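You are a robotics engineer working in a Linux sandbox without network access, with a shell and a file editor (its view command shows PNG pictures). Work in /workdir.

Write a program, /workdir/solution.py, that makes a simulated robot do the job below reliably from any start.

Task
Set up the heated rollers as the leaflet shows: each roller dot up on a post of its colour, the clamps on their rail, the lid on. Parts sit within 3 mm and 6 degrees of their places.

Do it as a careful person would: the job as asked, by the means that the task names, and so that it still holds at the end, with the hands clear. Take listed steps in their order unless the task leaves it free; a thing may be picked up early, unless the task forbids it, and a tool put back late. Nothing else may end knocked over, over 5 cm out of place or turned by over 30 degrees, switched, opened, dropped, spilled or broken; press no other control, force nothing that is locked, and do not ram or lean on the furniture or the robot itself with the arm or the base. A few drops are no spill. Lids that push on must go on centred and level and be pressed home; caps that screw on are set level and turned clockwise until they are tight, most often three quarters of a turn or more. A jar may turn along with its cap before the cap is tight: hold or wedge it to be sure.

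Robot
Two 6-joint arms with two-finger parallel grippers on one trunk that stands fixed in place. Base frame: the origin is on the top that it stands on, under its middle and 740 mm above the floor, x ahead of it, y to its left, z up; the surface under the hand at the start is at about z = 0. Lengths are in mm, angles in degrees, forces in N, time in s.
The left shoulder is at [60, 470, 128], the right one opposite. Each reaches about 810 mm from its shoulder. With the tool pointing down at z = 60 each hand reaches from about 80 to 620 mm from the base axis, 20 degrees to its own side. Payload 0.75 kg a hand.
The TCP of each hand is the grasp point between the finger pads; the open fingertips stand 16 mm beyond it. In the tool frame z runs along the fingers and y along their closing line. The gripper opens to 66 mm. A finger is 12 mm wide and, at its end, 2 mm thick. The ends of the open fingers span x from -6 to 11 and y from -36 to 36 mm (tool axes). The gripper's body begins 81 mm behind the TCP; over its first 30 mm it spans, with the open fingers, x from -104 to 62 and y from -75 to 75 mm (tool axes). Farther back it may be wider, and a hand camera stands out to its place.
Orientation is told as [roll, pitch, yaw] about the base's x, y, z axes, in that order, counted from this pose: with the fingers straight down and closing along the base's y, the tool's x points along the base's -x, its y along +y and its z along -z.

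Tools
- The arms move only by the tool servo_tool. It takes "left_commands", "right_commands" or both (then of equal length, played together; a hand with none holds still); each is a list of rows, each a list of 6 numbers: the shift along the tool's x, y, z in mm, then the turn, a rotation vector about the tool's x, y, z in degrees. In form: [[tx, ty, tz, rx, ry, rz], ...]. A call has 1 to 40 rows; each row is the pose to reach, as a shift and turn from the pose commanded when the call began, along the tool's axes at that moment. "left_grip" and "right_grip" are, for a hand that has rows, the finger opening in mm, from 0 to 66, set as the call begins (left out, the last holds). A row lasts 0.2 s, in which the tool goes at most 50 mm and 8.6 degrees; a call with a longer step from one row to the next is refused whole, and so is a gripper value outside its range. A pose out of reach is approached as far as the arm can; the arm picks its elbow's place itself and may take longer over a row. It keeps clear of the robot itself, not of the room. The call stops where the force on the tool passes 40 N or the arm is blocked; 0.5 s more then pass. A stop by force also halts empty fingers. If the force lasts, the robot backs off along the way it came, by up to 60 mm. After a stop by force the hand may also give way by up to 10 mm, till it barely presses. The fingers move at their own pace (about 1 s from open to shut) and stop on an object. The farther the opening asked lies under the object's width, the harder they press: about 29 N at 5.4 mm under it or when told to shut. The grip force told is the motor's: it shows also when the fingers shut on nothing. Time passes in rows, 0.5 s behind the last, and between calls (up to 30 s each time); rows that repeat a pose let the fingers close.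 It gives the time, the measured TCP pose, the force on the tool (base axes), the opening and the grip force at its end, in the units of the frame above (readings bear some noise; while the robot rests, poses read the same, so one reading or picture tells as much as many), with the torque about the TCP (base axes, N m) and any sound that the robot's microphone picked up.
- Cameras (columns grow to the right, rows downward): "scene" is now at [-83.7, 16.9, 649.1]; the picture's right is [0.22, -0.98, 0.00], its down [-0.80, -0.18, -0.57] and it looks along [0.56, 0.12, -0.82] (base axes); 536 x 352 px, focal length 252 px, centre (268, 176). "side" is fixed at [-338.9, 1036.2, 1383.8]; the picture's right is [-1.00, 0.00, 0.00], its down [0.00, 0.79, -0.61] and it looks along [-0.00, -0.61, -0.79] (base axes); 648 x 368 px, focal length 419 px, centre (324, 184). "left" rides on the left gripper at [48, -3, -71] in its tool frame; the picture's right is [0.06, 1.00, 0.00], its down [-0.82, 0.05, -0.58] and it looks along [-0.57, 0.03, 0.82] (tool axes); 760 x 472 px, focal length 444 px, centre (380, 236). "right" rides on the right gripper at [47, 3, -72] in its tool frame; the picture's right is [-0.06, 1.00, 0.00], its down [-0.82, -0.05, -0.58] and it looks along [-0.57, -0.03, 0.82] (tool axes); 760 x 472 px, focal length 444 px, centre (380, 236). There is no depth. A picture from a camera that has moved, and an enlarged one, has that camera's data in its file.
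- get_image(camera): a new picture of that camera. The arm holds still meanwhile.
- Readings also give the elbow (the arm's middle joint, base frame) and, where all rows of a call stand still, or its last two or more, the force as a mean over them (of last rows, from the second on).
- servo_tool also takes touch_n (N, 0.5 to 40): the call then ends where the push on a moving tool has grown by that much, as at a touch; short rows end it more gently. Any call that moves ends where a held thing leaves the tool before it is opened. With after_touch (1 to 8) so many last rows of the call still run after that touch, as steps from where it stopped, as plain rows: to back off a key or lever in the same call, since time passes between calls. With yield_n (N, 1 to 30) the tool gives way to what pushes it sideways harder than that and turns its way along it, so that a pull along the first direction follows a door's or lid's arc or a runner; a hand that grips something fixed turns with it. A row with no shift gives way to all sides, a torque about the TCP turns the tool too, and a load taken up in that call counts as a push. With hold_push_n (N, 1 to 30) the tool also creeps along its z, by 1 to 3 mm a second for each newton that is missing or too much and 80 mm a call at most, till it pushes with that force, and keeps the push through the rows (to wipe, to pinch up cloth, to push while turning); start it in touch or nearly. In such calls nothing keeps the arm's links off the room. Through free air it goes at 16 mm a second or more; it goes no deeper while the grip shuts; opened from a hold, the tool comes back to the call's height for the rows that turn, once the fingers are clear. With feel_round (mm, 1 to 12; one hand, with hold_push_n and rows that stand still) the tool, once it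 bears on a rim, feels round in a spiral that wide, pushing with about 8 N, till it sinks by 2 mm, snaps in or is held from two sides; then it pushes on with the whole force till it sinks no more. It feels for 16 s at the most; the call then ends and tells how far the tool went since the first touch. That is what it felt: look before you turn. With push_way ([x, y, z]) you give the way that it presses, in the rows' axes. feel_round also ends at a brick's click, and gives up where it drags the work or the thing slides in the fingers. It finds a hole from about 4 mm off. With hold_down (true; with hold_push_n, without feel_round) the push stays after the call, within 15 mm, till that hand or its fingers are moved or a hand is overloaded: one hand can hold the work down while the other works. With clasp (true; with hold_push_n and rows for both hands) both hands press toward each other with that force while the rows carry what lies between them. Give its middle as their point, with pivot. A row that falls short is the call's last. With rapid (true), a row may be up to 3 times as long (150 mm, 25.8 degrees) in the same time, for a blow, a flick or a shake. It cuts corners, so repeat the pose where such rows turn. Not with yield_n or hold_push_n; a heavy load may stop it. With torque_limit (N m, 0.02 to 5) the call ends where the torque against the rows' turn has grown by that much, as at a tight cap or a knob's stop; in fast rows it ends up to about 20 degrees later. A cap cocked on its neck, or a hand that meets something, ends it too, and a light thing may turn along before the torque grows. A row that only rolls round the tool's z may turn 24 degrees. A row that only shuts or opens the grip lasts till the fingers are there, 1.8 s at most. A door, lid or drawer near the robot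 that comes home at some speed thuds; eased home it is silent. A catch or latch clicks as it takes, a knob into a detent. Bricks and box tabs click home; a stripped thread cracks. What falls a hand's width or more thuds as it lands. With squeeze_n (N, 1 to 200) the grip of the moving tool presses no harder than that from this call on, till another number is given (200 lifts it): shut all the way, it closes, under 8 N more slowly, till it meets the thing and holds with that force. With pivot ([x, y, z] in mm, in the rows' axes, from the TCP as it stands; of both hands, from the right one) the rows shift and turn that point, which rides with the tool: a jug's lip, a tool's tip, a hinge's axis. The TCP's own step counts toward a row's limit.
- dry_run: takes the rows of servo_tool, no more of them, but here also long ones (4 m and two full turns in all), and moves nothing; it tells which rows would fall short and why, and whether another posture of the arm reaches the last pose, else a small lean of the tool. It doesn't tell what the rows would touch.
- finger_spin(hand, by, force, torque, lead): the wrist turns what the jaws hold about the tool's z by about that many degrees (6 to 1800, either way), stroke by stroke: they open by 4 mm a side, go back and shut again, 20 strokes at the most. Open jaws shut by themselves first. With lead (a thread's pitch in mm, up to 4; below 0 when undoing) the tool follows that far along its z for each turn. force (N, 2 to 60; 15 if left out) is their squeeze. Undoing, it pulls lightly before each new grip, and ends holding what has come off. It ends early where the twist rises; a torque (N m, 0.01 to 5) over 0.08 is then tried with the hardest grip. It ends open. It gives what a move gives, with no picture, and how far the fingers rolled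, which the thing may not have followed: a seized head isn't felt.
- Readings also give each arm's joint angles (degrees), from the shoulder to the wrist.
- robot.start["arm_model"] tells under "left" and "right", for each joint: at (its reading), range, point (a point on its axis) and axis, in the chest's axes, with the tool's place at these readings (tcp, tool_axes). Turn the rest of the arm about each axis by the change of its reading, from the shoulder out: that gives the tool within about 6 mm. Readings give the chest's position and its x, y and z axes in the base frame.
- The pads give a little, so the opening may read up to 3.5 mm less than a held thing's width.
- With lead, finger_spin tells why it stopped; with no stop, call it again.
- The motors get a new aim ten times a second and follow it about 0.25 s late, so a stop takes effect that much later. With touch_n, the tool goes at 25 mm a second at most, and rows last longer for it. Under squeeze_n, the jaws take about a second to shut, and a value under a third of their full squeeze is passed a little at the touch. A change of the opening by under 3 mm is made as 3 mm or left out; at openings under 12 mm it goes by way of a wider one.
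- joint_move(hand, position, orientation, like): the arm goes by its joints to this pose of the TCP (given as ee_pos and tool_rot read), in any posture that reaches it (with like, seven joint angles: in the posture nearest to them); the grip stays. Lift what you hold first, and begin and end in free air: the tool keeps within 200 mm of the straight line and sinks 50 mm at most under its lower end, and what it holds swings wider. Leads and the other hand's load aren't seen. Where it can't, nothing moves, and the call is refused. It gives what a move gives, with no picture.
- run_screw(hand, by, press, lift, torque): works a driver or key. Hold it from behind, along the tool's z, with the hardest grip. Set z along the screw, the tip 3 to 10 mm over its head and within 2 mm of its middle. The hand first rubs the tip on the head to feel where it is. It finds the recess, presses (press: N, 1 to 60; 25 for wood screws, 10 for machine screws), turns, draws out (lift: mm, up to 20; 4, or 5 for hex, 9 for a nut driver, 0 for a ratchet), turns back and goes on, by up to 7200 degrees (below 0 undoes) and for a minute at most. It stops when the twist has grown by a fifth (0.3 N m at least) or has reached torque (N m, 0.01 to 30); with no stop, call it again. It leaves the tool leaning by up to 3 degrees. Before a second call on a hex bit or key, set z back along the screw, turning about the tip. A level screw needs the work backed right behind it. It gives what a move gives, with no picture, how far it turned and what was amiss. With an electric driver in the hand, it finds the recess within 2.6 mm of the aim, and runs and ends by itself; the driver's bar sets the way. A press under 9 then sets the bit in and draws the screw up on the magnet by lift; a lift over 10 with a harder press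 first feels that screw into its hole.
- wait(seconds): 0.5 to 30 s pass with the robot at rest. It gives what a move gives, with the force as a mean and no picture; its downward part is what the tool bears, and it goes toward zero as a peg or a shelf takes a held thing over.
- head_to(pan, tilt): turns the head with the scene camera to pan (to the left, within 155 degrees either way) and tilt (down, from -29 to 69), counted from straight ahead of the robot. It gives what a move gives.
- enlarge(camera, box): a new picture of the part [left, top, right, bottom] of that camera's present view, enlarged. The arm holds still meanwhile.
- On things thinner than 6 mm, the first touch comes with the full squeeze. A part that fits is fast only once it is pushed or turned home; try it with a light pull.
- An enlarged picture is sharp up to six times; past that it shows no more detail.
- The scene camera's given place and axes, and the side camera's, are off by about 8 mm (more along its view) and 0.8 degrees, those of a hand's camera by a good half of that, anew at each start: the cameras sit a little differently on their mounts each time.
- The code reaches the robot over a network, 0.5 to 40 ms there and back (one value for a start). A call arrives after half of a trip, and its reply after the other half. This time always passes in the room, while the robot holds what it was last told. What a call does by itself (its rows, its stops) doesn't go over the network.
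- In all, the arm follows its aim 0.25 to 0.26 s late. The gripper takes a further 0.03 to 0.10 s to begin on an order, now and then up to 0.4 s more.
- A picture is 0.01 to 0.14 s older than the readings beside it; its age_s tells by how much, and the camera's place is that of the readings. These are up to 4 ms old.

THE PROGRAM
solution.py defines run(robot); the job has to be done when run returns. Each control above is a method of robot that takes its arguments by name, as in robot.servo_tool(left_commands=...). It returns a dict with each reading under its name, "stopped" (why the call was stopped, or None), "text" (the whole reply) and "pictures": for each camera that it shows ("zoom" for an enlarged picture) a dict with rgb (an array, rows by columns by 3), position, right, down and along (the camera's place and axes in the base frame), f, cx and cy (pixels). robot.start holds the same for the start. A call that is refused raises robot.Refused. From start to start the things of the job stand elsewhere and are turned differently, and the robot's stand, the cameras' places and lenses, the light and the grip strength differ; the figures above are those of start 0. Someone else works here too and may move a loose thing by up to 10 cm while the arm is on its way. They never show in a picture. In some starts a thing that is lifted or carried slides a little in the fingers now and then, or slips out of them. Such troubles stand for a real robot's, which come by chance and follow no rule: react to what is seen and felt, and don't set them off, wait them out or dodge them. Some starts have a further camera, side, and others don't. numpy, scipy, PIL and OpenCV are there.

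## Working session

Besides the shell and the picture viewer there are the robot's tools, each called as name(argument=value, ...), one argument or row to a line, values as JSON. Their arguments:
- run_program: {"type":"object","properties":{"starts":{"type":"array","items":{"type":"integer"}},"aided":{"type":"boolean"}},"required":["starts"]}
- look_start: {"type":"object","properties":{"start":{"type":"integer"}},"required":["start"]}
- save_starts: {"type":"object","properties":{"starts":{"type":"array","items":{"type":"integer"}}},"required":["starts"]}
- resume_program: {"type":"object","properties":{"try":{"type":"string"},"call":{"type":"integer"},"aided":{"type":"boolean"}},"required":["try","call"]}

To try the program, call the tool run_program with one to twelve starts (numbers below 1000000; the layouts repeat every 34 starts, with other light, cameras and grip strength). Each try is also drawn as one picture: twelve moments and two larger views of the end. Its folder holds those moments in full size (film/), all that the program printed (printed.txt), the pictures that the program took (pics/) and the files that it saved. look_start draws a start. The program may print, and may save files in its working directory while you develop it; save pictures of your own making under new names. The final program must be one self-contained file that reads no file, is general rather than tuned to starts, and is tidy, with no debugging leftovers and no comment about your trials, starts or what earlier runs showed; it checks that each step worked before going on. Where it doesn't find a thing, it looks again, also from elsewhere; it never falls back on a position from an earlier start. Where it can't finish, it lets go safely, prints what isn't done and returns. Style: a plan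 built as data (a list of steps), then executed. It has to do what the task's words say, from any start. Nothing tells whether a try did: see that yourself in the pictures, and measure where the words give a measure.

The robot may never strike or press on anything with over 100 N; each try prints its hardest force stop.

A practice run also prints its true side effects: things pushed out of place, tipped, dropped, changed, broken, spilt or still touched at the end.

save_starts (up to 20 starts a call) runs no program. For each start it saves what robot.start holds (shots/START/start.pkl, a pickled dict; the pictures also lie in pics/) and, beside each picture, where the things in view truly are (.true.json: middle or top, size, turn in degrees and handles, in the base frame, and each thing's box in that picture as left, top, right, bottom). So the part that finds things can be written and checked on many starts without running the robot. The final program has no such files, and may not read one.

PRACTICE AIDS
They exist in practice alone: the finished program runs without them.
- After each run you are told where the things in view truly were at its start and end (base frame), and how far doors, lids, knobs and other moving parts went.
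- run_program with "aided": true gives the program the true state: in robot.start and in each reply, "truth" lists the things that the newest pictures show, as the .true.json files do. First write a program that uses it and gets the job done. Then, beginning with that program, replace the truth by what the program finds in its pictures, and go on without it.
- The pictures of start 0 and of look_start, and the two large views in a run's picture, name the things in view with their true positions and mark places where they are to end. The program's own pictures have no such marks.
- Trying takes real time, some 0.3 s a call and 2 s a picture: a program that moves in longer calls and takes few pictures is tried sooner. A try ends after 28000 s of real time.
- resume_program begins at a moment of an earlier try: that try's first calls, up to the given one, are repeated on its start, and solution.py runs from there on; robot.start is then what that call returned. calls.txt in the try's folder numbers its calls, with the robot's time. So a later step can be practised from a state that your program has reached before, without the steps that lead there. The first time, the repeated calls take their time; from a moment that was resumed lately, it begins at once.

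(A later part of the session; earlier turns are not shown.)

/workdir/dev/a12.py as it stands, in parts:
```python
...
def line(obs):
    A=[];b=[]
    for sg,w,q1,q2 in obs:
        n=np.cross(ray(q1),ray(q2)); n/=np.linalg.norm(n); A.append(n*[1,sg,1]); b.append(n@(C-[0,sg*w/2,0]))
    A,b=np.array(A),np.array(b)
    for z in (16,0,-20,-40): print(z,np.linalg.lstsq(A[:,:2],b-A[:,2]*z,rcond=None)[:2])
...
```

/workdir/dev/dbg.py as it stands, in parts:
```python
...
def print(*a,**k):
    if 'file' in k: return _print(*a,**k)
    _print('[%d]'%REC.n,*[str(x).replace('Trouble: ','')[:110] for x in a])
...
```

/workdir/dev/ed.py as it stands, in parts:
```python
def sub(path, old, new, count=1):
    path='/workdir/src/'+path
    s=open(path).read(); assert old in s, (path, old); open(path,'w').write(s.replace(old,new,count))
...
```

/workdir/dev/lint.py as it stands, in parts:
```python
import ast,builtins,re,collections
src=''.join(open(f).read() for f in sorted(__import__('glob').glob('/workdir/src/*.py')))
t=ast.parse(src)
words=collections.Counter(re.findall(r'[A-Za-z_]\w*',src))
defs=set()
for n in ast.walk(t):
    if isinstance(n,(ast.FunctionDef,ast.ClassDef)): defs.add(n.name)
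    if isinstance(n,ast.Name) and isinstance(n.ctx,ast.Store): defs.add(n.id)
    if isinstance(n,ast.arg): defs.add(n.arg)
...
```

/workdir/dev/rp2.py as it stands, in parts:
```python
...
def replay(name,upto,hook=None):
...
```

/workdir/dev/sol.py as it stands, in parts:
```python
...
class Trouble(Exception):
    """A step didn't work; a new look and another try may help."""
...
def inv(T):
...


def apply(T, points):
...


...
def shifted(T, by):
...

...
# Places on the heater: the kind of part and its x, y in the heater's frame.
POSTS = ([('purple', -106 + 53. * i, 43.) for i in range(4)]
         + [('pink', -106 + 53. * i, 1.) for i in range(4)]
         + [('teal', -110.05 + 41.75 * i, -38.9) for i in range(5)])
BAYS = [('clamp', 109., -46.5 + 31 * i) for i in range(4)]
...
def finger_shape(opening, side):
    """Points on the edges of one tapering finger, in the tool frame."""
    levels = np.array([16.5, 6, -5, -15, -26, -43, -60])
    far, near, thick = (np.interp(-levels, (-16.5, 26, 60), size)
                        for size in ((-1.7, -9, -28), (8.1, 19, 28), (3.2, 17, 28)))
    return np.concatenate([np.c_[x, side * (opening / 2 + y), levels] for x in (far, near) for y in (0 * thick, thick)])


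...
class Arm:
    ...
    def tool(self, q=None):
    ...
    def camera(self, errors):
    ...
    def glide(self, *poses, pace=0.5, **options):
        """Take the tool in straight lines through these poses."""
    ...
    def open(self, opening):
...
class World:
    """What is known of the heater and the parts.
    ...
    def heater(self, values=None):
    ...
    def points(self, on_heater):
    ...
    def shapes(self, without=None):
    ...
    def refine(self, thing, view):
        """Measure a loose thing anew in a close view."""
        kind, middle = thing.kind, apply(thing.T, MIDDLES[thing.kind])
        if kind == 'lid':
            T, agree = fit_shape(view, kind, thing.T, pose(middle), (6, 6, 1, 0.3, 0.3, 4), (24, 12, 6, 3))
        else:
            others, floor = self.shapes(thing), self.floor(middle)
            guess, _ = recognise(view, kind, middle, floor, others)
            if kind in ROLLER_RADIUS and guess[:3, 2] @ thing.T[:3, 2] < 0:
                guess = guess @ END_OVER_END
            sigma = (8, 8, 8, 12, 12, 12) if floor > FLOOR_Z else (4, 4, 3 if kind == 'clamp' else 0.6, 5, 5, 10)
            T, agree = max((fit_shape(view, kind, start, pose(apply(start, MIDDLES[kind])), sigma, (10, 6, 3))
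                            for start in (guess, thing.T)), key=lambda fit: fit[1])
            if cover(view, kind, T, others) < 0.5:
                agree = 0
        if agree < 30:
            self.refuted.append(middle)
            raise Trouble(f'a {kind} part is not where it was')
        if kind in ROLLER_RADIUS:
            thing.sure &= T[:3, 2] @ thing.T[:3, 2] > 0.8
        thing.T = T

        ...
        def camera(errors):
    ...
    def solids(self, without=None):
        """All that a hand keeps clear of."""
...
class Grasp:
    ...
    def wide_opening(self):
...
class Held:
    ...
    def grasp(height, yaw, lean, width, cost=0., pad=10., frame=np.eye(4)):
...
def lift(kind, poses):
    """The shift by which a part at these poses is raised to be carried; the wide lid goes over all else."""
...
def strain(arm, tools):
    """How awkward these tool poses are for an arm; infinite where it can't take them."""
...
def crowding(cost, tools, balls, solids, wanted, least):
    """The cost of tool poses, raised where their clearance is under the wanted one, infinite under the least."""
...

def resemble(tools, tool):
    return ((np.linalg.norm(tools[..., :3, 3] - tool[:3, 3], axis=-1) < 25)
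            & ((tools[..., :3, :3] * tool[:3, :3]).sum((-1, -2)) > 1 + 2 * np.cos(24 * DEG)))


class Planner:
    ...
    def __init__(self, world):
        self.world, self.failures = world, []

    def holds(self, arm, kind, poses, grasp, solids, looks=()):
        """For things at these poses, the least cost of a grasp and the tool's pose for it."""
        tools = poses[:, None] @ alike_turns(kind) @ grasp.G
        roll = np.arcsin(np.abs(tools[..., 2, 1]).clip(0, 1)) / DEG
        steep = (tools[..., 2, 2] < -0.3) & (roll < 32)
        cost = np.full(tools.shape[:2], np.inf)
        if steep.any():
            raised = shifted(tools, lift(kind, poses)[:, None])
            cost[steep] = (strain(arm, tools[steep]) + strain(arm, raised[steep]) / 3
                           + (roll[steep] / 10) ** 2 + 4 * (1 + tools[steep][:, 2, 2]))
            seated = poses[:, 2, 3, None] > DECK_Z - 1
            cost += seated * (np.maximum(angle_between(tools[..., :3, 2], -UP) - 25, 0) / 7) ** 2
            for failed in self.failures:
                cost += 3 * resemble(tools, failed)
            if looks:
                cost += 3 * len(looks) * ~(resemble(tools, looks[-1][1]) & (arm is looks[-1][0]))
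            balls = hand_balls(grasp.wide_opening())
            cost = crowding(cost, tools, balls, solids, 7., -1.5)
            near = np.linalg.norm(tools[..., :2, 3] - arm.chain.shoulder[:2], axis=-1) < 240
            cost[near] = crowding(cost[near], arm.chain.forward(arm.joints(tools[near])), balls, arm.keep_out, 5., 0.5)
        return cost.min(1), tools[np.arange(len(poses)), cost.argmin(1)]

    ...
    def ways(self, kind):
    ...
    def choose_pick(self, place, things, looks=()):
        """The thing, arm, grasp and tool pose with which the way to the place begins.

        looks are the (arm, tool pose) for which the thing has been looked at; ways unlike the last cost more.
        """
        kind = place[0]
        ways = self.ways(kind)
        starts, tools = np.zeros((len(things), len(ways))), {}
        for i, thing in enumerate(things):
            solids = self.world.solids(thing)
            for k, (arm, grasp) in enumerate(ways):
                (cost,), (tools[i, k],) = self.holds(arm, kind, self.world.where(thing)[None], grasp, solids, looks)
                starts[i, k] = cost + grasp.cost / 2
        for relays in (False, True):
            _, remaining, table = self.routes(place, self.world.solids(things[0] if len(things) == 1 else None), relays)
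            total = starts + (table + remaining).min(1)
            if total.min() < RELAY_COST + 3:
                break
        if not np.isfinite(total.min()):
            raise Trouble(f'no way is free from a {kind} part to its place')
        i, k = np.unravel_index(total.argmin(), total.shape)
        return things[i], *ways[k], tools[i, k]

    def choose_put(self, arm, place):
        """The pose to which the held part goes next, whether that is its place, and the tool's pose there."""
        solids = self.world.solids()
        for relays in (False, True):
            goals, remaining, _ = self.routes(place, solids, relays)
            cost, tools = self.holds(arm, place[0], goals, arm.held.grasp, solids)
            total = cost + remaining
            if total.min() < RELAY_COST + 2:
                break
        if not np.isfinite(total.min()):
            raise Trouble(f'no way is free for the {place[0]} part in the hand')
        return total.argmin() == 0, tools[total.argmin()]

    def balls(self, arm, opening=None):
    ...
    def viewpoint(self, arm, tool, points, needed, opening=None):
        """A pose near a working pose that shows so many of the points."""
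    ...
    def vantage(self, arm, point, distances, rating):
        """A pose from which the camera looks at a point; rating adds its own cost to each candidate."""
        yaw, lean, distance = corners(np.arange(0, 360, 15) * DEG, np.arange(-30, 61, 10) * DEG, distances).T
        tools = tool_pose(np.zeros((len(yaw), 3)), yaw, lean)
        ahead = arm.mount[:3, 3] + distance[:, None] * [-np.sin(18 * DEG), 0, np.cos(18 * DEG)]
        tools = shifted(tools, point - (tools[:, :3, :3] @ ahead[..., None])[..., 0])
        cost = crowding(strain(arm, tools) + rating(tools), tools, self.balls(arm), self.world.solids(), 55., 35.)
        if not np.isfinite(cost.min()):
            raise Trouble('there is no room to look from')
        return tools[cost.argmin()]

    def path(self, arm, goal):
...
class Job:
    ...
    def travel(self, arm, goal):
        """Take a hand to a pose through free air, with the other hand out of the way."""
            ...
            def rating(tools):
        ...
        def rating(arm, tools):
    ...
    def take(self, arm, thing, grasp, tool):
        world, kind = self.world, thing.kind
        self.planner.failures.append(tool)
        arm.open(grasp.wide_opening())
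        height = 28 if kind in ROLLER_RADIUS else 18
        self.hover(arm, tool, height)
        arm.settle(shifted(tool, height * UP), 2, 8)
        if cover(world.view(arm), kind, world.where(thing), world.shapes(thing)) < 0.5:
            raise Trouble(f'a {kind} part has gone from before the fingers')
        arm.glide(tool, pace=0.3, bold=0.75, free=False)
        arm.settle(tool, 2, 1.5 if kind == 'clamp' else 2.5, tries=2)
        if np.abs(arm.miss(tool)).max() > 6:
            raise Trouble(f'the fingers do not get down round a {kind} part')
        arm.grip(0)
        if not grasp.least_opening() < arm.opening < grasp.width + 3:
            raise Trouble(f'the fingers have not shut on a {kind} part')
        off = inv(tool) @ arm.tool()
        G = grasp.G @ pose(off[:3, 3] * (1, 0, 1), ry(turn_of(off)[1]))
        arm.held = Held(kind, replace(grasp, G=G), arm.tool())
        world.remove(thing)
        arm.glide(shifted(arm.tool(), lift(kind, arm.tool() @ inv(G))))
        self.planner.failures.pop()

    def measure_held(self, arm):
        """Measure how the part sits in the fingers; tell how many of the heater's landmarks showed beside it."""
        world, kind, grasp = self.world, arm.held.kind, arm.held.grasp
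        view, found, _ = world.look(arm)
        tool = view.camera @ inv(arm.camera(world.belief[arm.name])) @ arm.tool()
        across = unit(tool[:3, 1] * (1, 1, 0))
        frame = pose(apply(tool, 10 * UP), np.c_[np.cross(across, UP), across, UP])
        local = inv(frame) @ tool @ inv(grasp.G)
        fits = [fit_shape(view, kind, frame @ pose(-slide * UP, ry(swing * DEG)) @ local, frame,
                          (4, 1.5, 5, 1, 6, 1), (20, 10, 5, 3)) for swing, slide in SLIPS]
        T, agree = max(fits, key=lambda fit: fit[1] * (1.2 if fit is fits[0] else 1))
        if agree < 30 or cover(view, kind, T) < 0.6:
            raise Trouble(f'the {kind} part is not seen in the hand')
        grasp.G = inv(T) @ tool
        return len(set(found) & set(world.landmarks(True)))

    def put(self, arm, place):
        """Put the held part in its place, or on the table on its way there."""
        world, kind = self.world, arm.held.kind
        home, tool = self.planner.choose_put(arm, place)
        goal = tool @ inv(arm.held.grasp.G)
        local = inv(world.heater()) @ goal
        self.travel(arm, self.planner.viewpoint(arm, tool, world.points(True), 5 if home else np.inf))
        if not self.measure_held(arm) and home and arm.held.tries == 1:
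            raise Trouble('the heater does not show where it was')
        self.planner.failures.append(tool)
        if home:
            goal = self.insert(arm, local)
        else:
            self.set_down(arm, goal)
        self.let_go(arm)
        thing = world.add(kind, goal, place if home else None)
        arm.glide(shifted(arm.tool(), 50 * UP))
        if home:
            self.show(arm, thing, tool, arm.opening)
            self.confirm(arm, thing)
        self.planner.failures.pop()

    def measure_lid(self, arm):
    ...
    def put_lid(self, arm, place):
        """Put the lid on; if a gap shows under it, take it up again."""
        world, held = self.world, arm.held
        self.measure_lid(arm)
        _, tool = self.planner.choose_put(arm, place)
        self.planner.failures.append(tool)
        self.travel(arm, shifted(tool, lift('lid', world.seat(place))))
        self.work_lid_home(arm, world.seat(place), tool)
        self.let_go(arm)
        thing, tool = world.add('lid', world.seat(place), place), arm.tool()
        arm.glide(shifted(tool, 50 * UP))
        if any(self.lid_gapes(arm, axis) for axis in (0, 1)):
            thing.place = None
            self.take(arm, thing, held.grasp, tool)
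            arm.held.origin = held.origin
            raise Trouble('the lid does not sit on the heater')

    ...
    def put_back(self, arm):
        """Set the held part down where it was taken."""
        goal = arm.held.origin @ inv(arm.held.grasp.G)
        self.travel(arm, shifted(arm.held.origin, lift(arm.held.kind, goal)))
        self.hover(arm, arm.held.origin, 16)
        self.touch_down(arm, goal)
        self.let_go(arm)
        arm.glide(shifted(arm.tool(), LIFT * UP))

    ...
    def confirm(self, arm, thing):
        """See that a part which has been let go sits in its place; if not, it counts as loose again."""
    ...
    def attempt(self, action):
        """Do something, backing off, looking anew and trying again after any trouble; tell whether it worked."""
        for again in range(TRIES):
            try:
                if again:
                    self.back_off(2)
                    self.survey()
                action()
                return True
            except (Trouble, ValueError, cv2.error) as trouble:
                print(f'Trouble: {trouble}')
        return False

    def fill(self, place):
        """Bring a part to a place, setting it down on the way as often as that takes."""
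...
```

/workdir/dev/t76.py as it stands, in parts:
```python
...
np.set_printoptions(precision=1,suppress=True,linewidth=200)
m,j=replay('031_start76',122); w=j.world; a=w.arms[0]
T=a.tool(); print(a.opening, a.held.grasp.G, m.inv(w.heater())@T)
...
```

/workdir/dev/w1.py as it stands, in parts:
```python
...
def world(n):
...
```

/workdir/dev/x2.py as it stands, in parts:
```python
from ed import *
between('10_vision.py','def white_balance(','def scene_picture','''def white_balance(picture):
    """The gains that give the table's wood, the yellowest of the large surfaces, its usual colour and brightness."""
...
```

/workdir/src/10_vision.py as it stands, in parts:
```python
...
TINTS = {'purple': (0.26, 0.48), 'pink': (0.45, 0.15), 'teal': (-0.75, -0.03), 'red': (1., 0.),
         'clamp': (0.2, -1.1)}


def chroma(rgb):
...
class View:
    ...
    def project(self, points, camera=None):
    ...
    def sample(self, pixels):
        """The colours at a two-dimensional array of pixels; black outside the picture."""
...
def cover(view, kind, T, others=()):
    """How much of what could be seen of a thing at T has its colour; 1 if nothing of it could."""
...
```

```bash
cd /workdir/dev; cat > t77.py <<'E'
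from rp2 import *
np.set_printoptions(precision=2,suppress=True,linewidth=200)
ims=[]
for name in ('031_start76','031_start74','031_start68'):
    views=[]
    def hook(m,robot):
        old=m.World.look
        def look(w,a):
            r=old(w,a); views.append((r[0],w.heater(),len(r[1]))); return r
        m.World.look=look
    m,j=replay(name,24,hook)
    for v,H,n in sorted(views,key=lambda t:-t[2])[:2]:
        xs=np.arange(-155,155,0.4); ys=np.arange(85,-85,-0.4)
        X,Y=np.meshgrid(xs,ys); P=m.apply(H,np.stack([X,Y,np.full_like(X,m.DECK_Z)],-1))
        im=np.clip(v.sample(v.project(P))*1.0,0,255).astype(np.uint8)
        for y in (-70,70): cv2.line(im,(0,int((85-y)/.4)),(60,int((85-y)/.4)),(0,0,255),1); cv2.line(im,(340,int((85-y)/.4)),(400,int((85-y)/.4)),(0,0,255),1)
        for x in (-140,140): cv2.line(im,(int((x+155)/.4),180),(int((x+155)/.4),240),(0,0,255),1)
        ims.append(im); print(name,n,m.apply(m.inv(H),v.camera[:3,3]))
        # profile across y
        for sgn in (1,-1):
            yy=sgn*np.arange(62,82,0.25); Xs,Ys=np.meshgrid(np.arange(-100,100,2.),yy)
            pr=v.sample(v.project(m.apply(H,np.stack([Xs,Ys,np.full_like(Xs,m.DECK_Z)],-1))))
            ok=pr.max(-1).min(0)>20
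            if ok.sum()>10:
                g=pr[:,ok,1].mean(1); d=-np.diff(g); k=d.argmax()
                print('   edge y',(yy[k-2:k+3]+sgn*.125)@d[k-2:k+3]/d[k-2:k+3].sum(),ok.sum(),d.max())
        for sgn in (1,-1):
            xx=sgn*np.arange(132,150,0.25); Ys,Xs=np.meshgrid(np.arange(-60,60,2.),xx)
            pr=v.sample(v.project(m.apply(H,np.stack([Xs,Ys,np.full_like(Xs,m.DECK_Z)],-1))))
            ok=pr.max(-1).min(0)>20
            if ok.sum()>10:
                g=pr[:,ok,1].mean(1); d=-np.diff(g); k=min(max(d.argmax(),2),len(d)-3)
                print('   edge x',(xx[k-2:k+3]+sgn*.125)@d[k-2:k+3]/d[k-2:k+3].sum(),ok.sum(),d.max())
cv2.imwrite('g.png',np.concatenate([np.concatenate(ims[i:i+2],1) for i in (0,2,4)],0)[...,::-1])
E
python t77.py
```

```text
031_start76 13 [ -8.52  44.83 323.86]
   edge y 68.80316769568788 93 18.552223
   edge y -70.3524589478131 48 14.806595
   edge x 137.86708160976562 33 13.990692
   edge x -138.10861177369847 41 14.413208
031_start76 11 [ 23.83  94.79 257.87]
   edge y 69.84161761096543 19 36.88929
   edge y -70.03996773055857 87 7.5242157
   edge x -137.66219369730598 60 4.751709
031_start74 16 [-58.88  42.17 322.24]
   edge y 68.84645578345278 82 11.842361
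   edge y -70.38444100749491 27 10.523346
   edge x 137.70605383731052 12 5.7640076
   edge x -138.35566332851084 35 11.131638
031_start74 12 [ 86.31   7.88 263.04]
   edge y 68.34770128164921 50 9.359627
   edge y -70.19185164538382 62 8.151169
   edge x -137.36759253888374 60 1.7379074
031_start68 12 [-57.87  47.76 323.78]
   edge y 68.83419595458416 100 10.319397
   edge y -70.13840382730433 24 11.681824
   edge x 137.43415674936318 20 10.07695
   edge x -138.5810091836351 32 12.359955
031_start68 11 [-114.6   141.74  266.53]
   edge y 71.17680092803313 49 14.883621
   edge y -69.62925853734602 100 2.8470917
   edge x 137.38019567128714 22 5.7518463
   edge x -138.83064913796704 33 19.493645
```

View /workdir/dev/g.png

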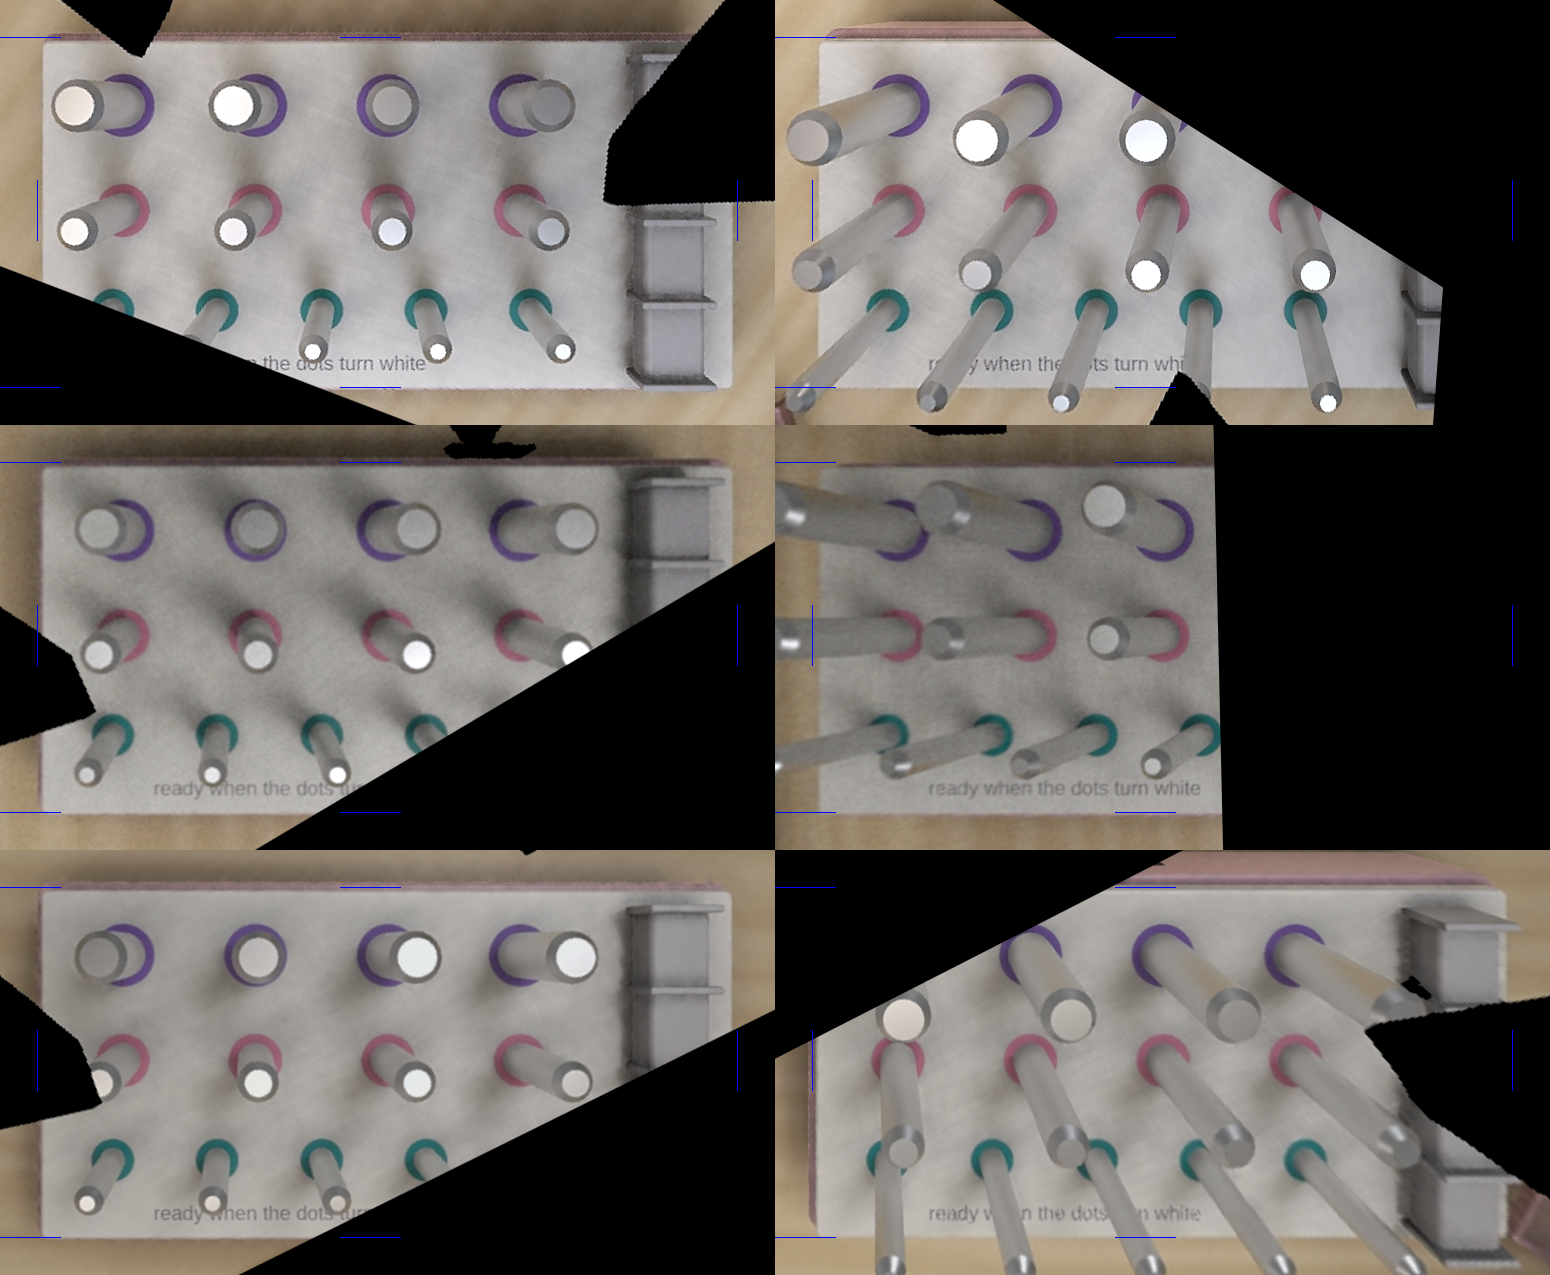

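```bash
cd /workdir; cp -r src dev/bak/src_031; cat dev/ed.py; cd dev; python - <<'E'
from ed import *
sub('00_head.py',"""POSTS = ([('purple', -106 + 53. * i, 43.) for i in range(4)]
         + [('pink', -106 + 53. * i, 1.) for i in range(4)]
         + [('teal', -110.05 + 41.75 * i, -38.9) for i in range(5)])""",
"""POSTS = ([('purple', -106 + 53. * i, 43.9) for i in range(4)]
         + [('pink', -106 + 53. * i, 1.9) for i in range(4)]
         + [('teal', -110.05 + 41.75 * i, -38.) for i in range(5)])""")
sub('00_head.py',"levels = np.array([16.5, 6, -5, -15, -26, -43, -60])","levels = np.array([16.5, 11, 6, 1, -5, -10, -15, -20, -26, -43, -60])")
sub('10_vision.py',"""         'clamp': (0.2, -1.1)}
""","""         'clamp': (0.2, -1.1)}
LEAST_COVER = 0.4  # the share of a thing that has to show its colour; glare may take it from a roller's whole top
""")
sub('40_world.py',"if cover(view, kind, T, others) < 0.5:","if cover(view, kind, T, others) < LEAST_COVER:")
sub('60_job.py',"world.shapes(thing)) < 0.5:","world.shapes(thing)) < LEAST_COVER:")
sub('60_job.py',"cover(view, kind, T) < 0.6:","cover(view, kind, T) < LEAST_COVER:")
sub('60_job.py',"""        self.travel(arm, self.planner.viewpoint(arm, tool, world.points(True), 5 if home else np.inf))
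        if not self.measure_held(arm) and home and arm.held.tries == 1:
            raise Trouble('the heater does not show where it was')
        self.planner.failures.append(tool)
""","""        self.planner.failures.append(tool)
        self.travel(arm, self.planner.viewpoint(arm, tool, world.points(True), 5 if home else np.inf))
        if not self.measure_held(arm) and home and arm.held.tries == 1:
            self.planner.failures.pop()
            raise Trouble('the heater does not show where it was')
""")
sub('60_job.py','''        """Set the held part down where it was taken."""
        goal = arm.held.origin @ inv(arm.held.grasp.G)
''','''        """Set the held part down where it was taken, to be taken in another way."""
        self.planner.failures.append(arm.held.origin)
        goal = arm.held.origin @ inv(arm.held.grasp.G)
''')
E
cd ..; ./build.sh dev/dbg.py; python dev/lint.py; awk 'length>120' dev/sol.py; cat build.sh
```

```text
def sub(path, old, new, count=1):
    path='/workdir/src/'+path
    s=open(path).read(); assert old in s, (path, old); open(path,'w').write(s.replace(old,new,count))
def between(path, start, end, new):
    """replace from start up to (not including) end"""
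    path='/workdir/src/'+path
    s=open(path).read(); i=s.index(start); j=s.index(end,i+1) if end else len(s); open(path,'w').write(s[:i]+new+s[j:])
once ['__contains__', '__getitem__']
undefined {'refusal', 'trouble'}
#!/bin/bash
cd /workdir; cat src/[0-9]*.py > dev/sol.py; cat dev/sol.py "$@" > solution.py
```

```bash
cd /workdir/dev; python - <<'E'
from ed import *
sub('50_plan.py',"""def resemble(tools, tool):
    return ((np.linalg.norm(tools[..., :3, 3] - tool[:3, 3], axis=-1) < 25)""","""def resemble(tools, tool, within=25):
    return ((np.linalg.norm(tools[..., :3, 3] - tool[:3, 3], axis=-1) < within)""")
sub('50_plan.py',"""        self.world, self.failures = world, []
""",'''        self.world, self.latest, self.failures = world, {}, []

    def blame(self):
        """Shun the poses last chosen to pick, to put and to look, as something has gone wrong."""
        self.failures += self.latest.values()
        self.latest = {}

    def distrust(self, tools, within):
        return sum(3 * resemble(tools, failed, within) for failed in self.failures)
''')
sub('50_plan.py',"""            for failed in self.failures:
                cost += 3 * resemble(tools, failed)
""","""            cost += self.distrust(tools, 25)
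""")
sub('50_plan.py',"""        return things[i], *ways[k], tools[i, k]
""","""        self.latest['pick'] = tools[i, k]
        return things[i], *ways[k], tools[i, k]
""")
sub('50_plan.py',"""        \"\"\"The pose to which the held part goes next, whether that is its place, and the tool's pose there.\"\"\"""",
"""        \"\"\"Whether the held part goes to its place next, and the tool's pose where it does go.\"\"\"""")
sub('50_plan.py',"""        return total.argmin() == 0, tools[total.argmin()]
""","""        self.latest['put'] = tools[total.argmin()]
        return total.argmin() == 0, self.latest['put']
""")
sub('50_plan.py',"""        cost = crowding(strain(arm, tools) + rating(tools), tools, self.balls(arm), self.world.solids(), 55., 35.)
        if not np.isfinite(cost.min()):
            raise Trouble('there is no room to look from')
        return tools[cost.argmin()]
""","""        cost = strain(arm, tools) + rating(tools) + self.distrust(tools, 100)
        cost = crowding(cost, tools, self.balls(arm), self.world.solids(), 55., 35.)
        if not np.isfinite(cost.min()):
            raise Trouble('there is no room to look from')
        self.latest['look'] = tools[cost.argmin()]
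        return self.latest['look']
""")
sub('60_job.py',"""        self.planner.failures.append(tool)
        arm.open(grasp.wide_opening())
""","""        arm.open(grasp.wide_opening())
""")
sub('60_job.py',"""        arm.glide(shifted(arm.tool(), lift(kind, arm.tool() @ inv(G))))
        self.planner.failures.pop()
""","""        arm.glide(shifted(arm.tool(), lift(kind, arm.tool() @ inv(G))))
""")
sub('60_job.py',"""        self.planner.failures.append(tool)
        self.travel(arm, self.planner.viewpoint(""","""        self.travel(arm, self.planner.viewpoint(""")
sub('60_job.py',"""            self.planner.failures.pop()
            raise Trouble('the heater does not show""","""            raise Trouble('the heater does not show""")
sub('60_job.py',"""            self.confirm(arm, thing)
        self.planner.failures.pop()
""","""            self.confirm(arm, thing)
""")
sub('60_job.py',"""        self.planner.failures.append(tool)
        self.travel(arm, shifted(tool, lift('lid'""","""        self.travel(arm, shifted(tool, lift('lid'""")
sub('60_job.py','''        """Set the held part down where it was taken, to be taken in another way."""
        self.planner.failures.append(arm.held.origin)
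''','''        """Set the held part down where it was taken."""
''')
sub('60_job.py',"""                print(f'Trouble: {trouble}')
        return False
""","""                print(f'Trouble: {trouble}')
                self.planner.blame()
        return False
""")
E
cd ..; grep -n "failures" src/*.py; ./build.sh dev/dbg.py; python dev/lint.py; awk 'length>120' dev/sol.py
```

```text
src/50_plan.py:139:        self.world, self.latest, self.failures = world, {}, []
src/50_plan.py:143:        self.failures += self.latest.values()
src/50_plan.py:147:        return sum(3 * resemble(tools, failed, within) for failed in self.failures)
once ['__getitem__', '__contains__']
undefined {'refusal', 'trouble'}
```

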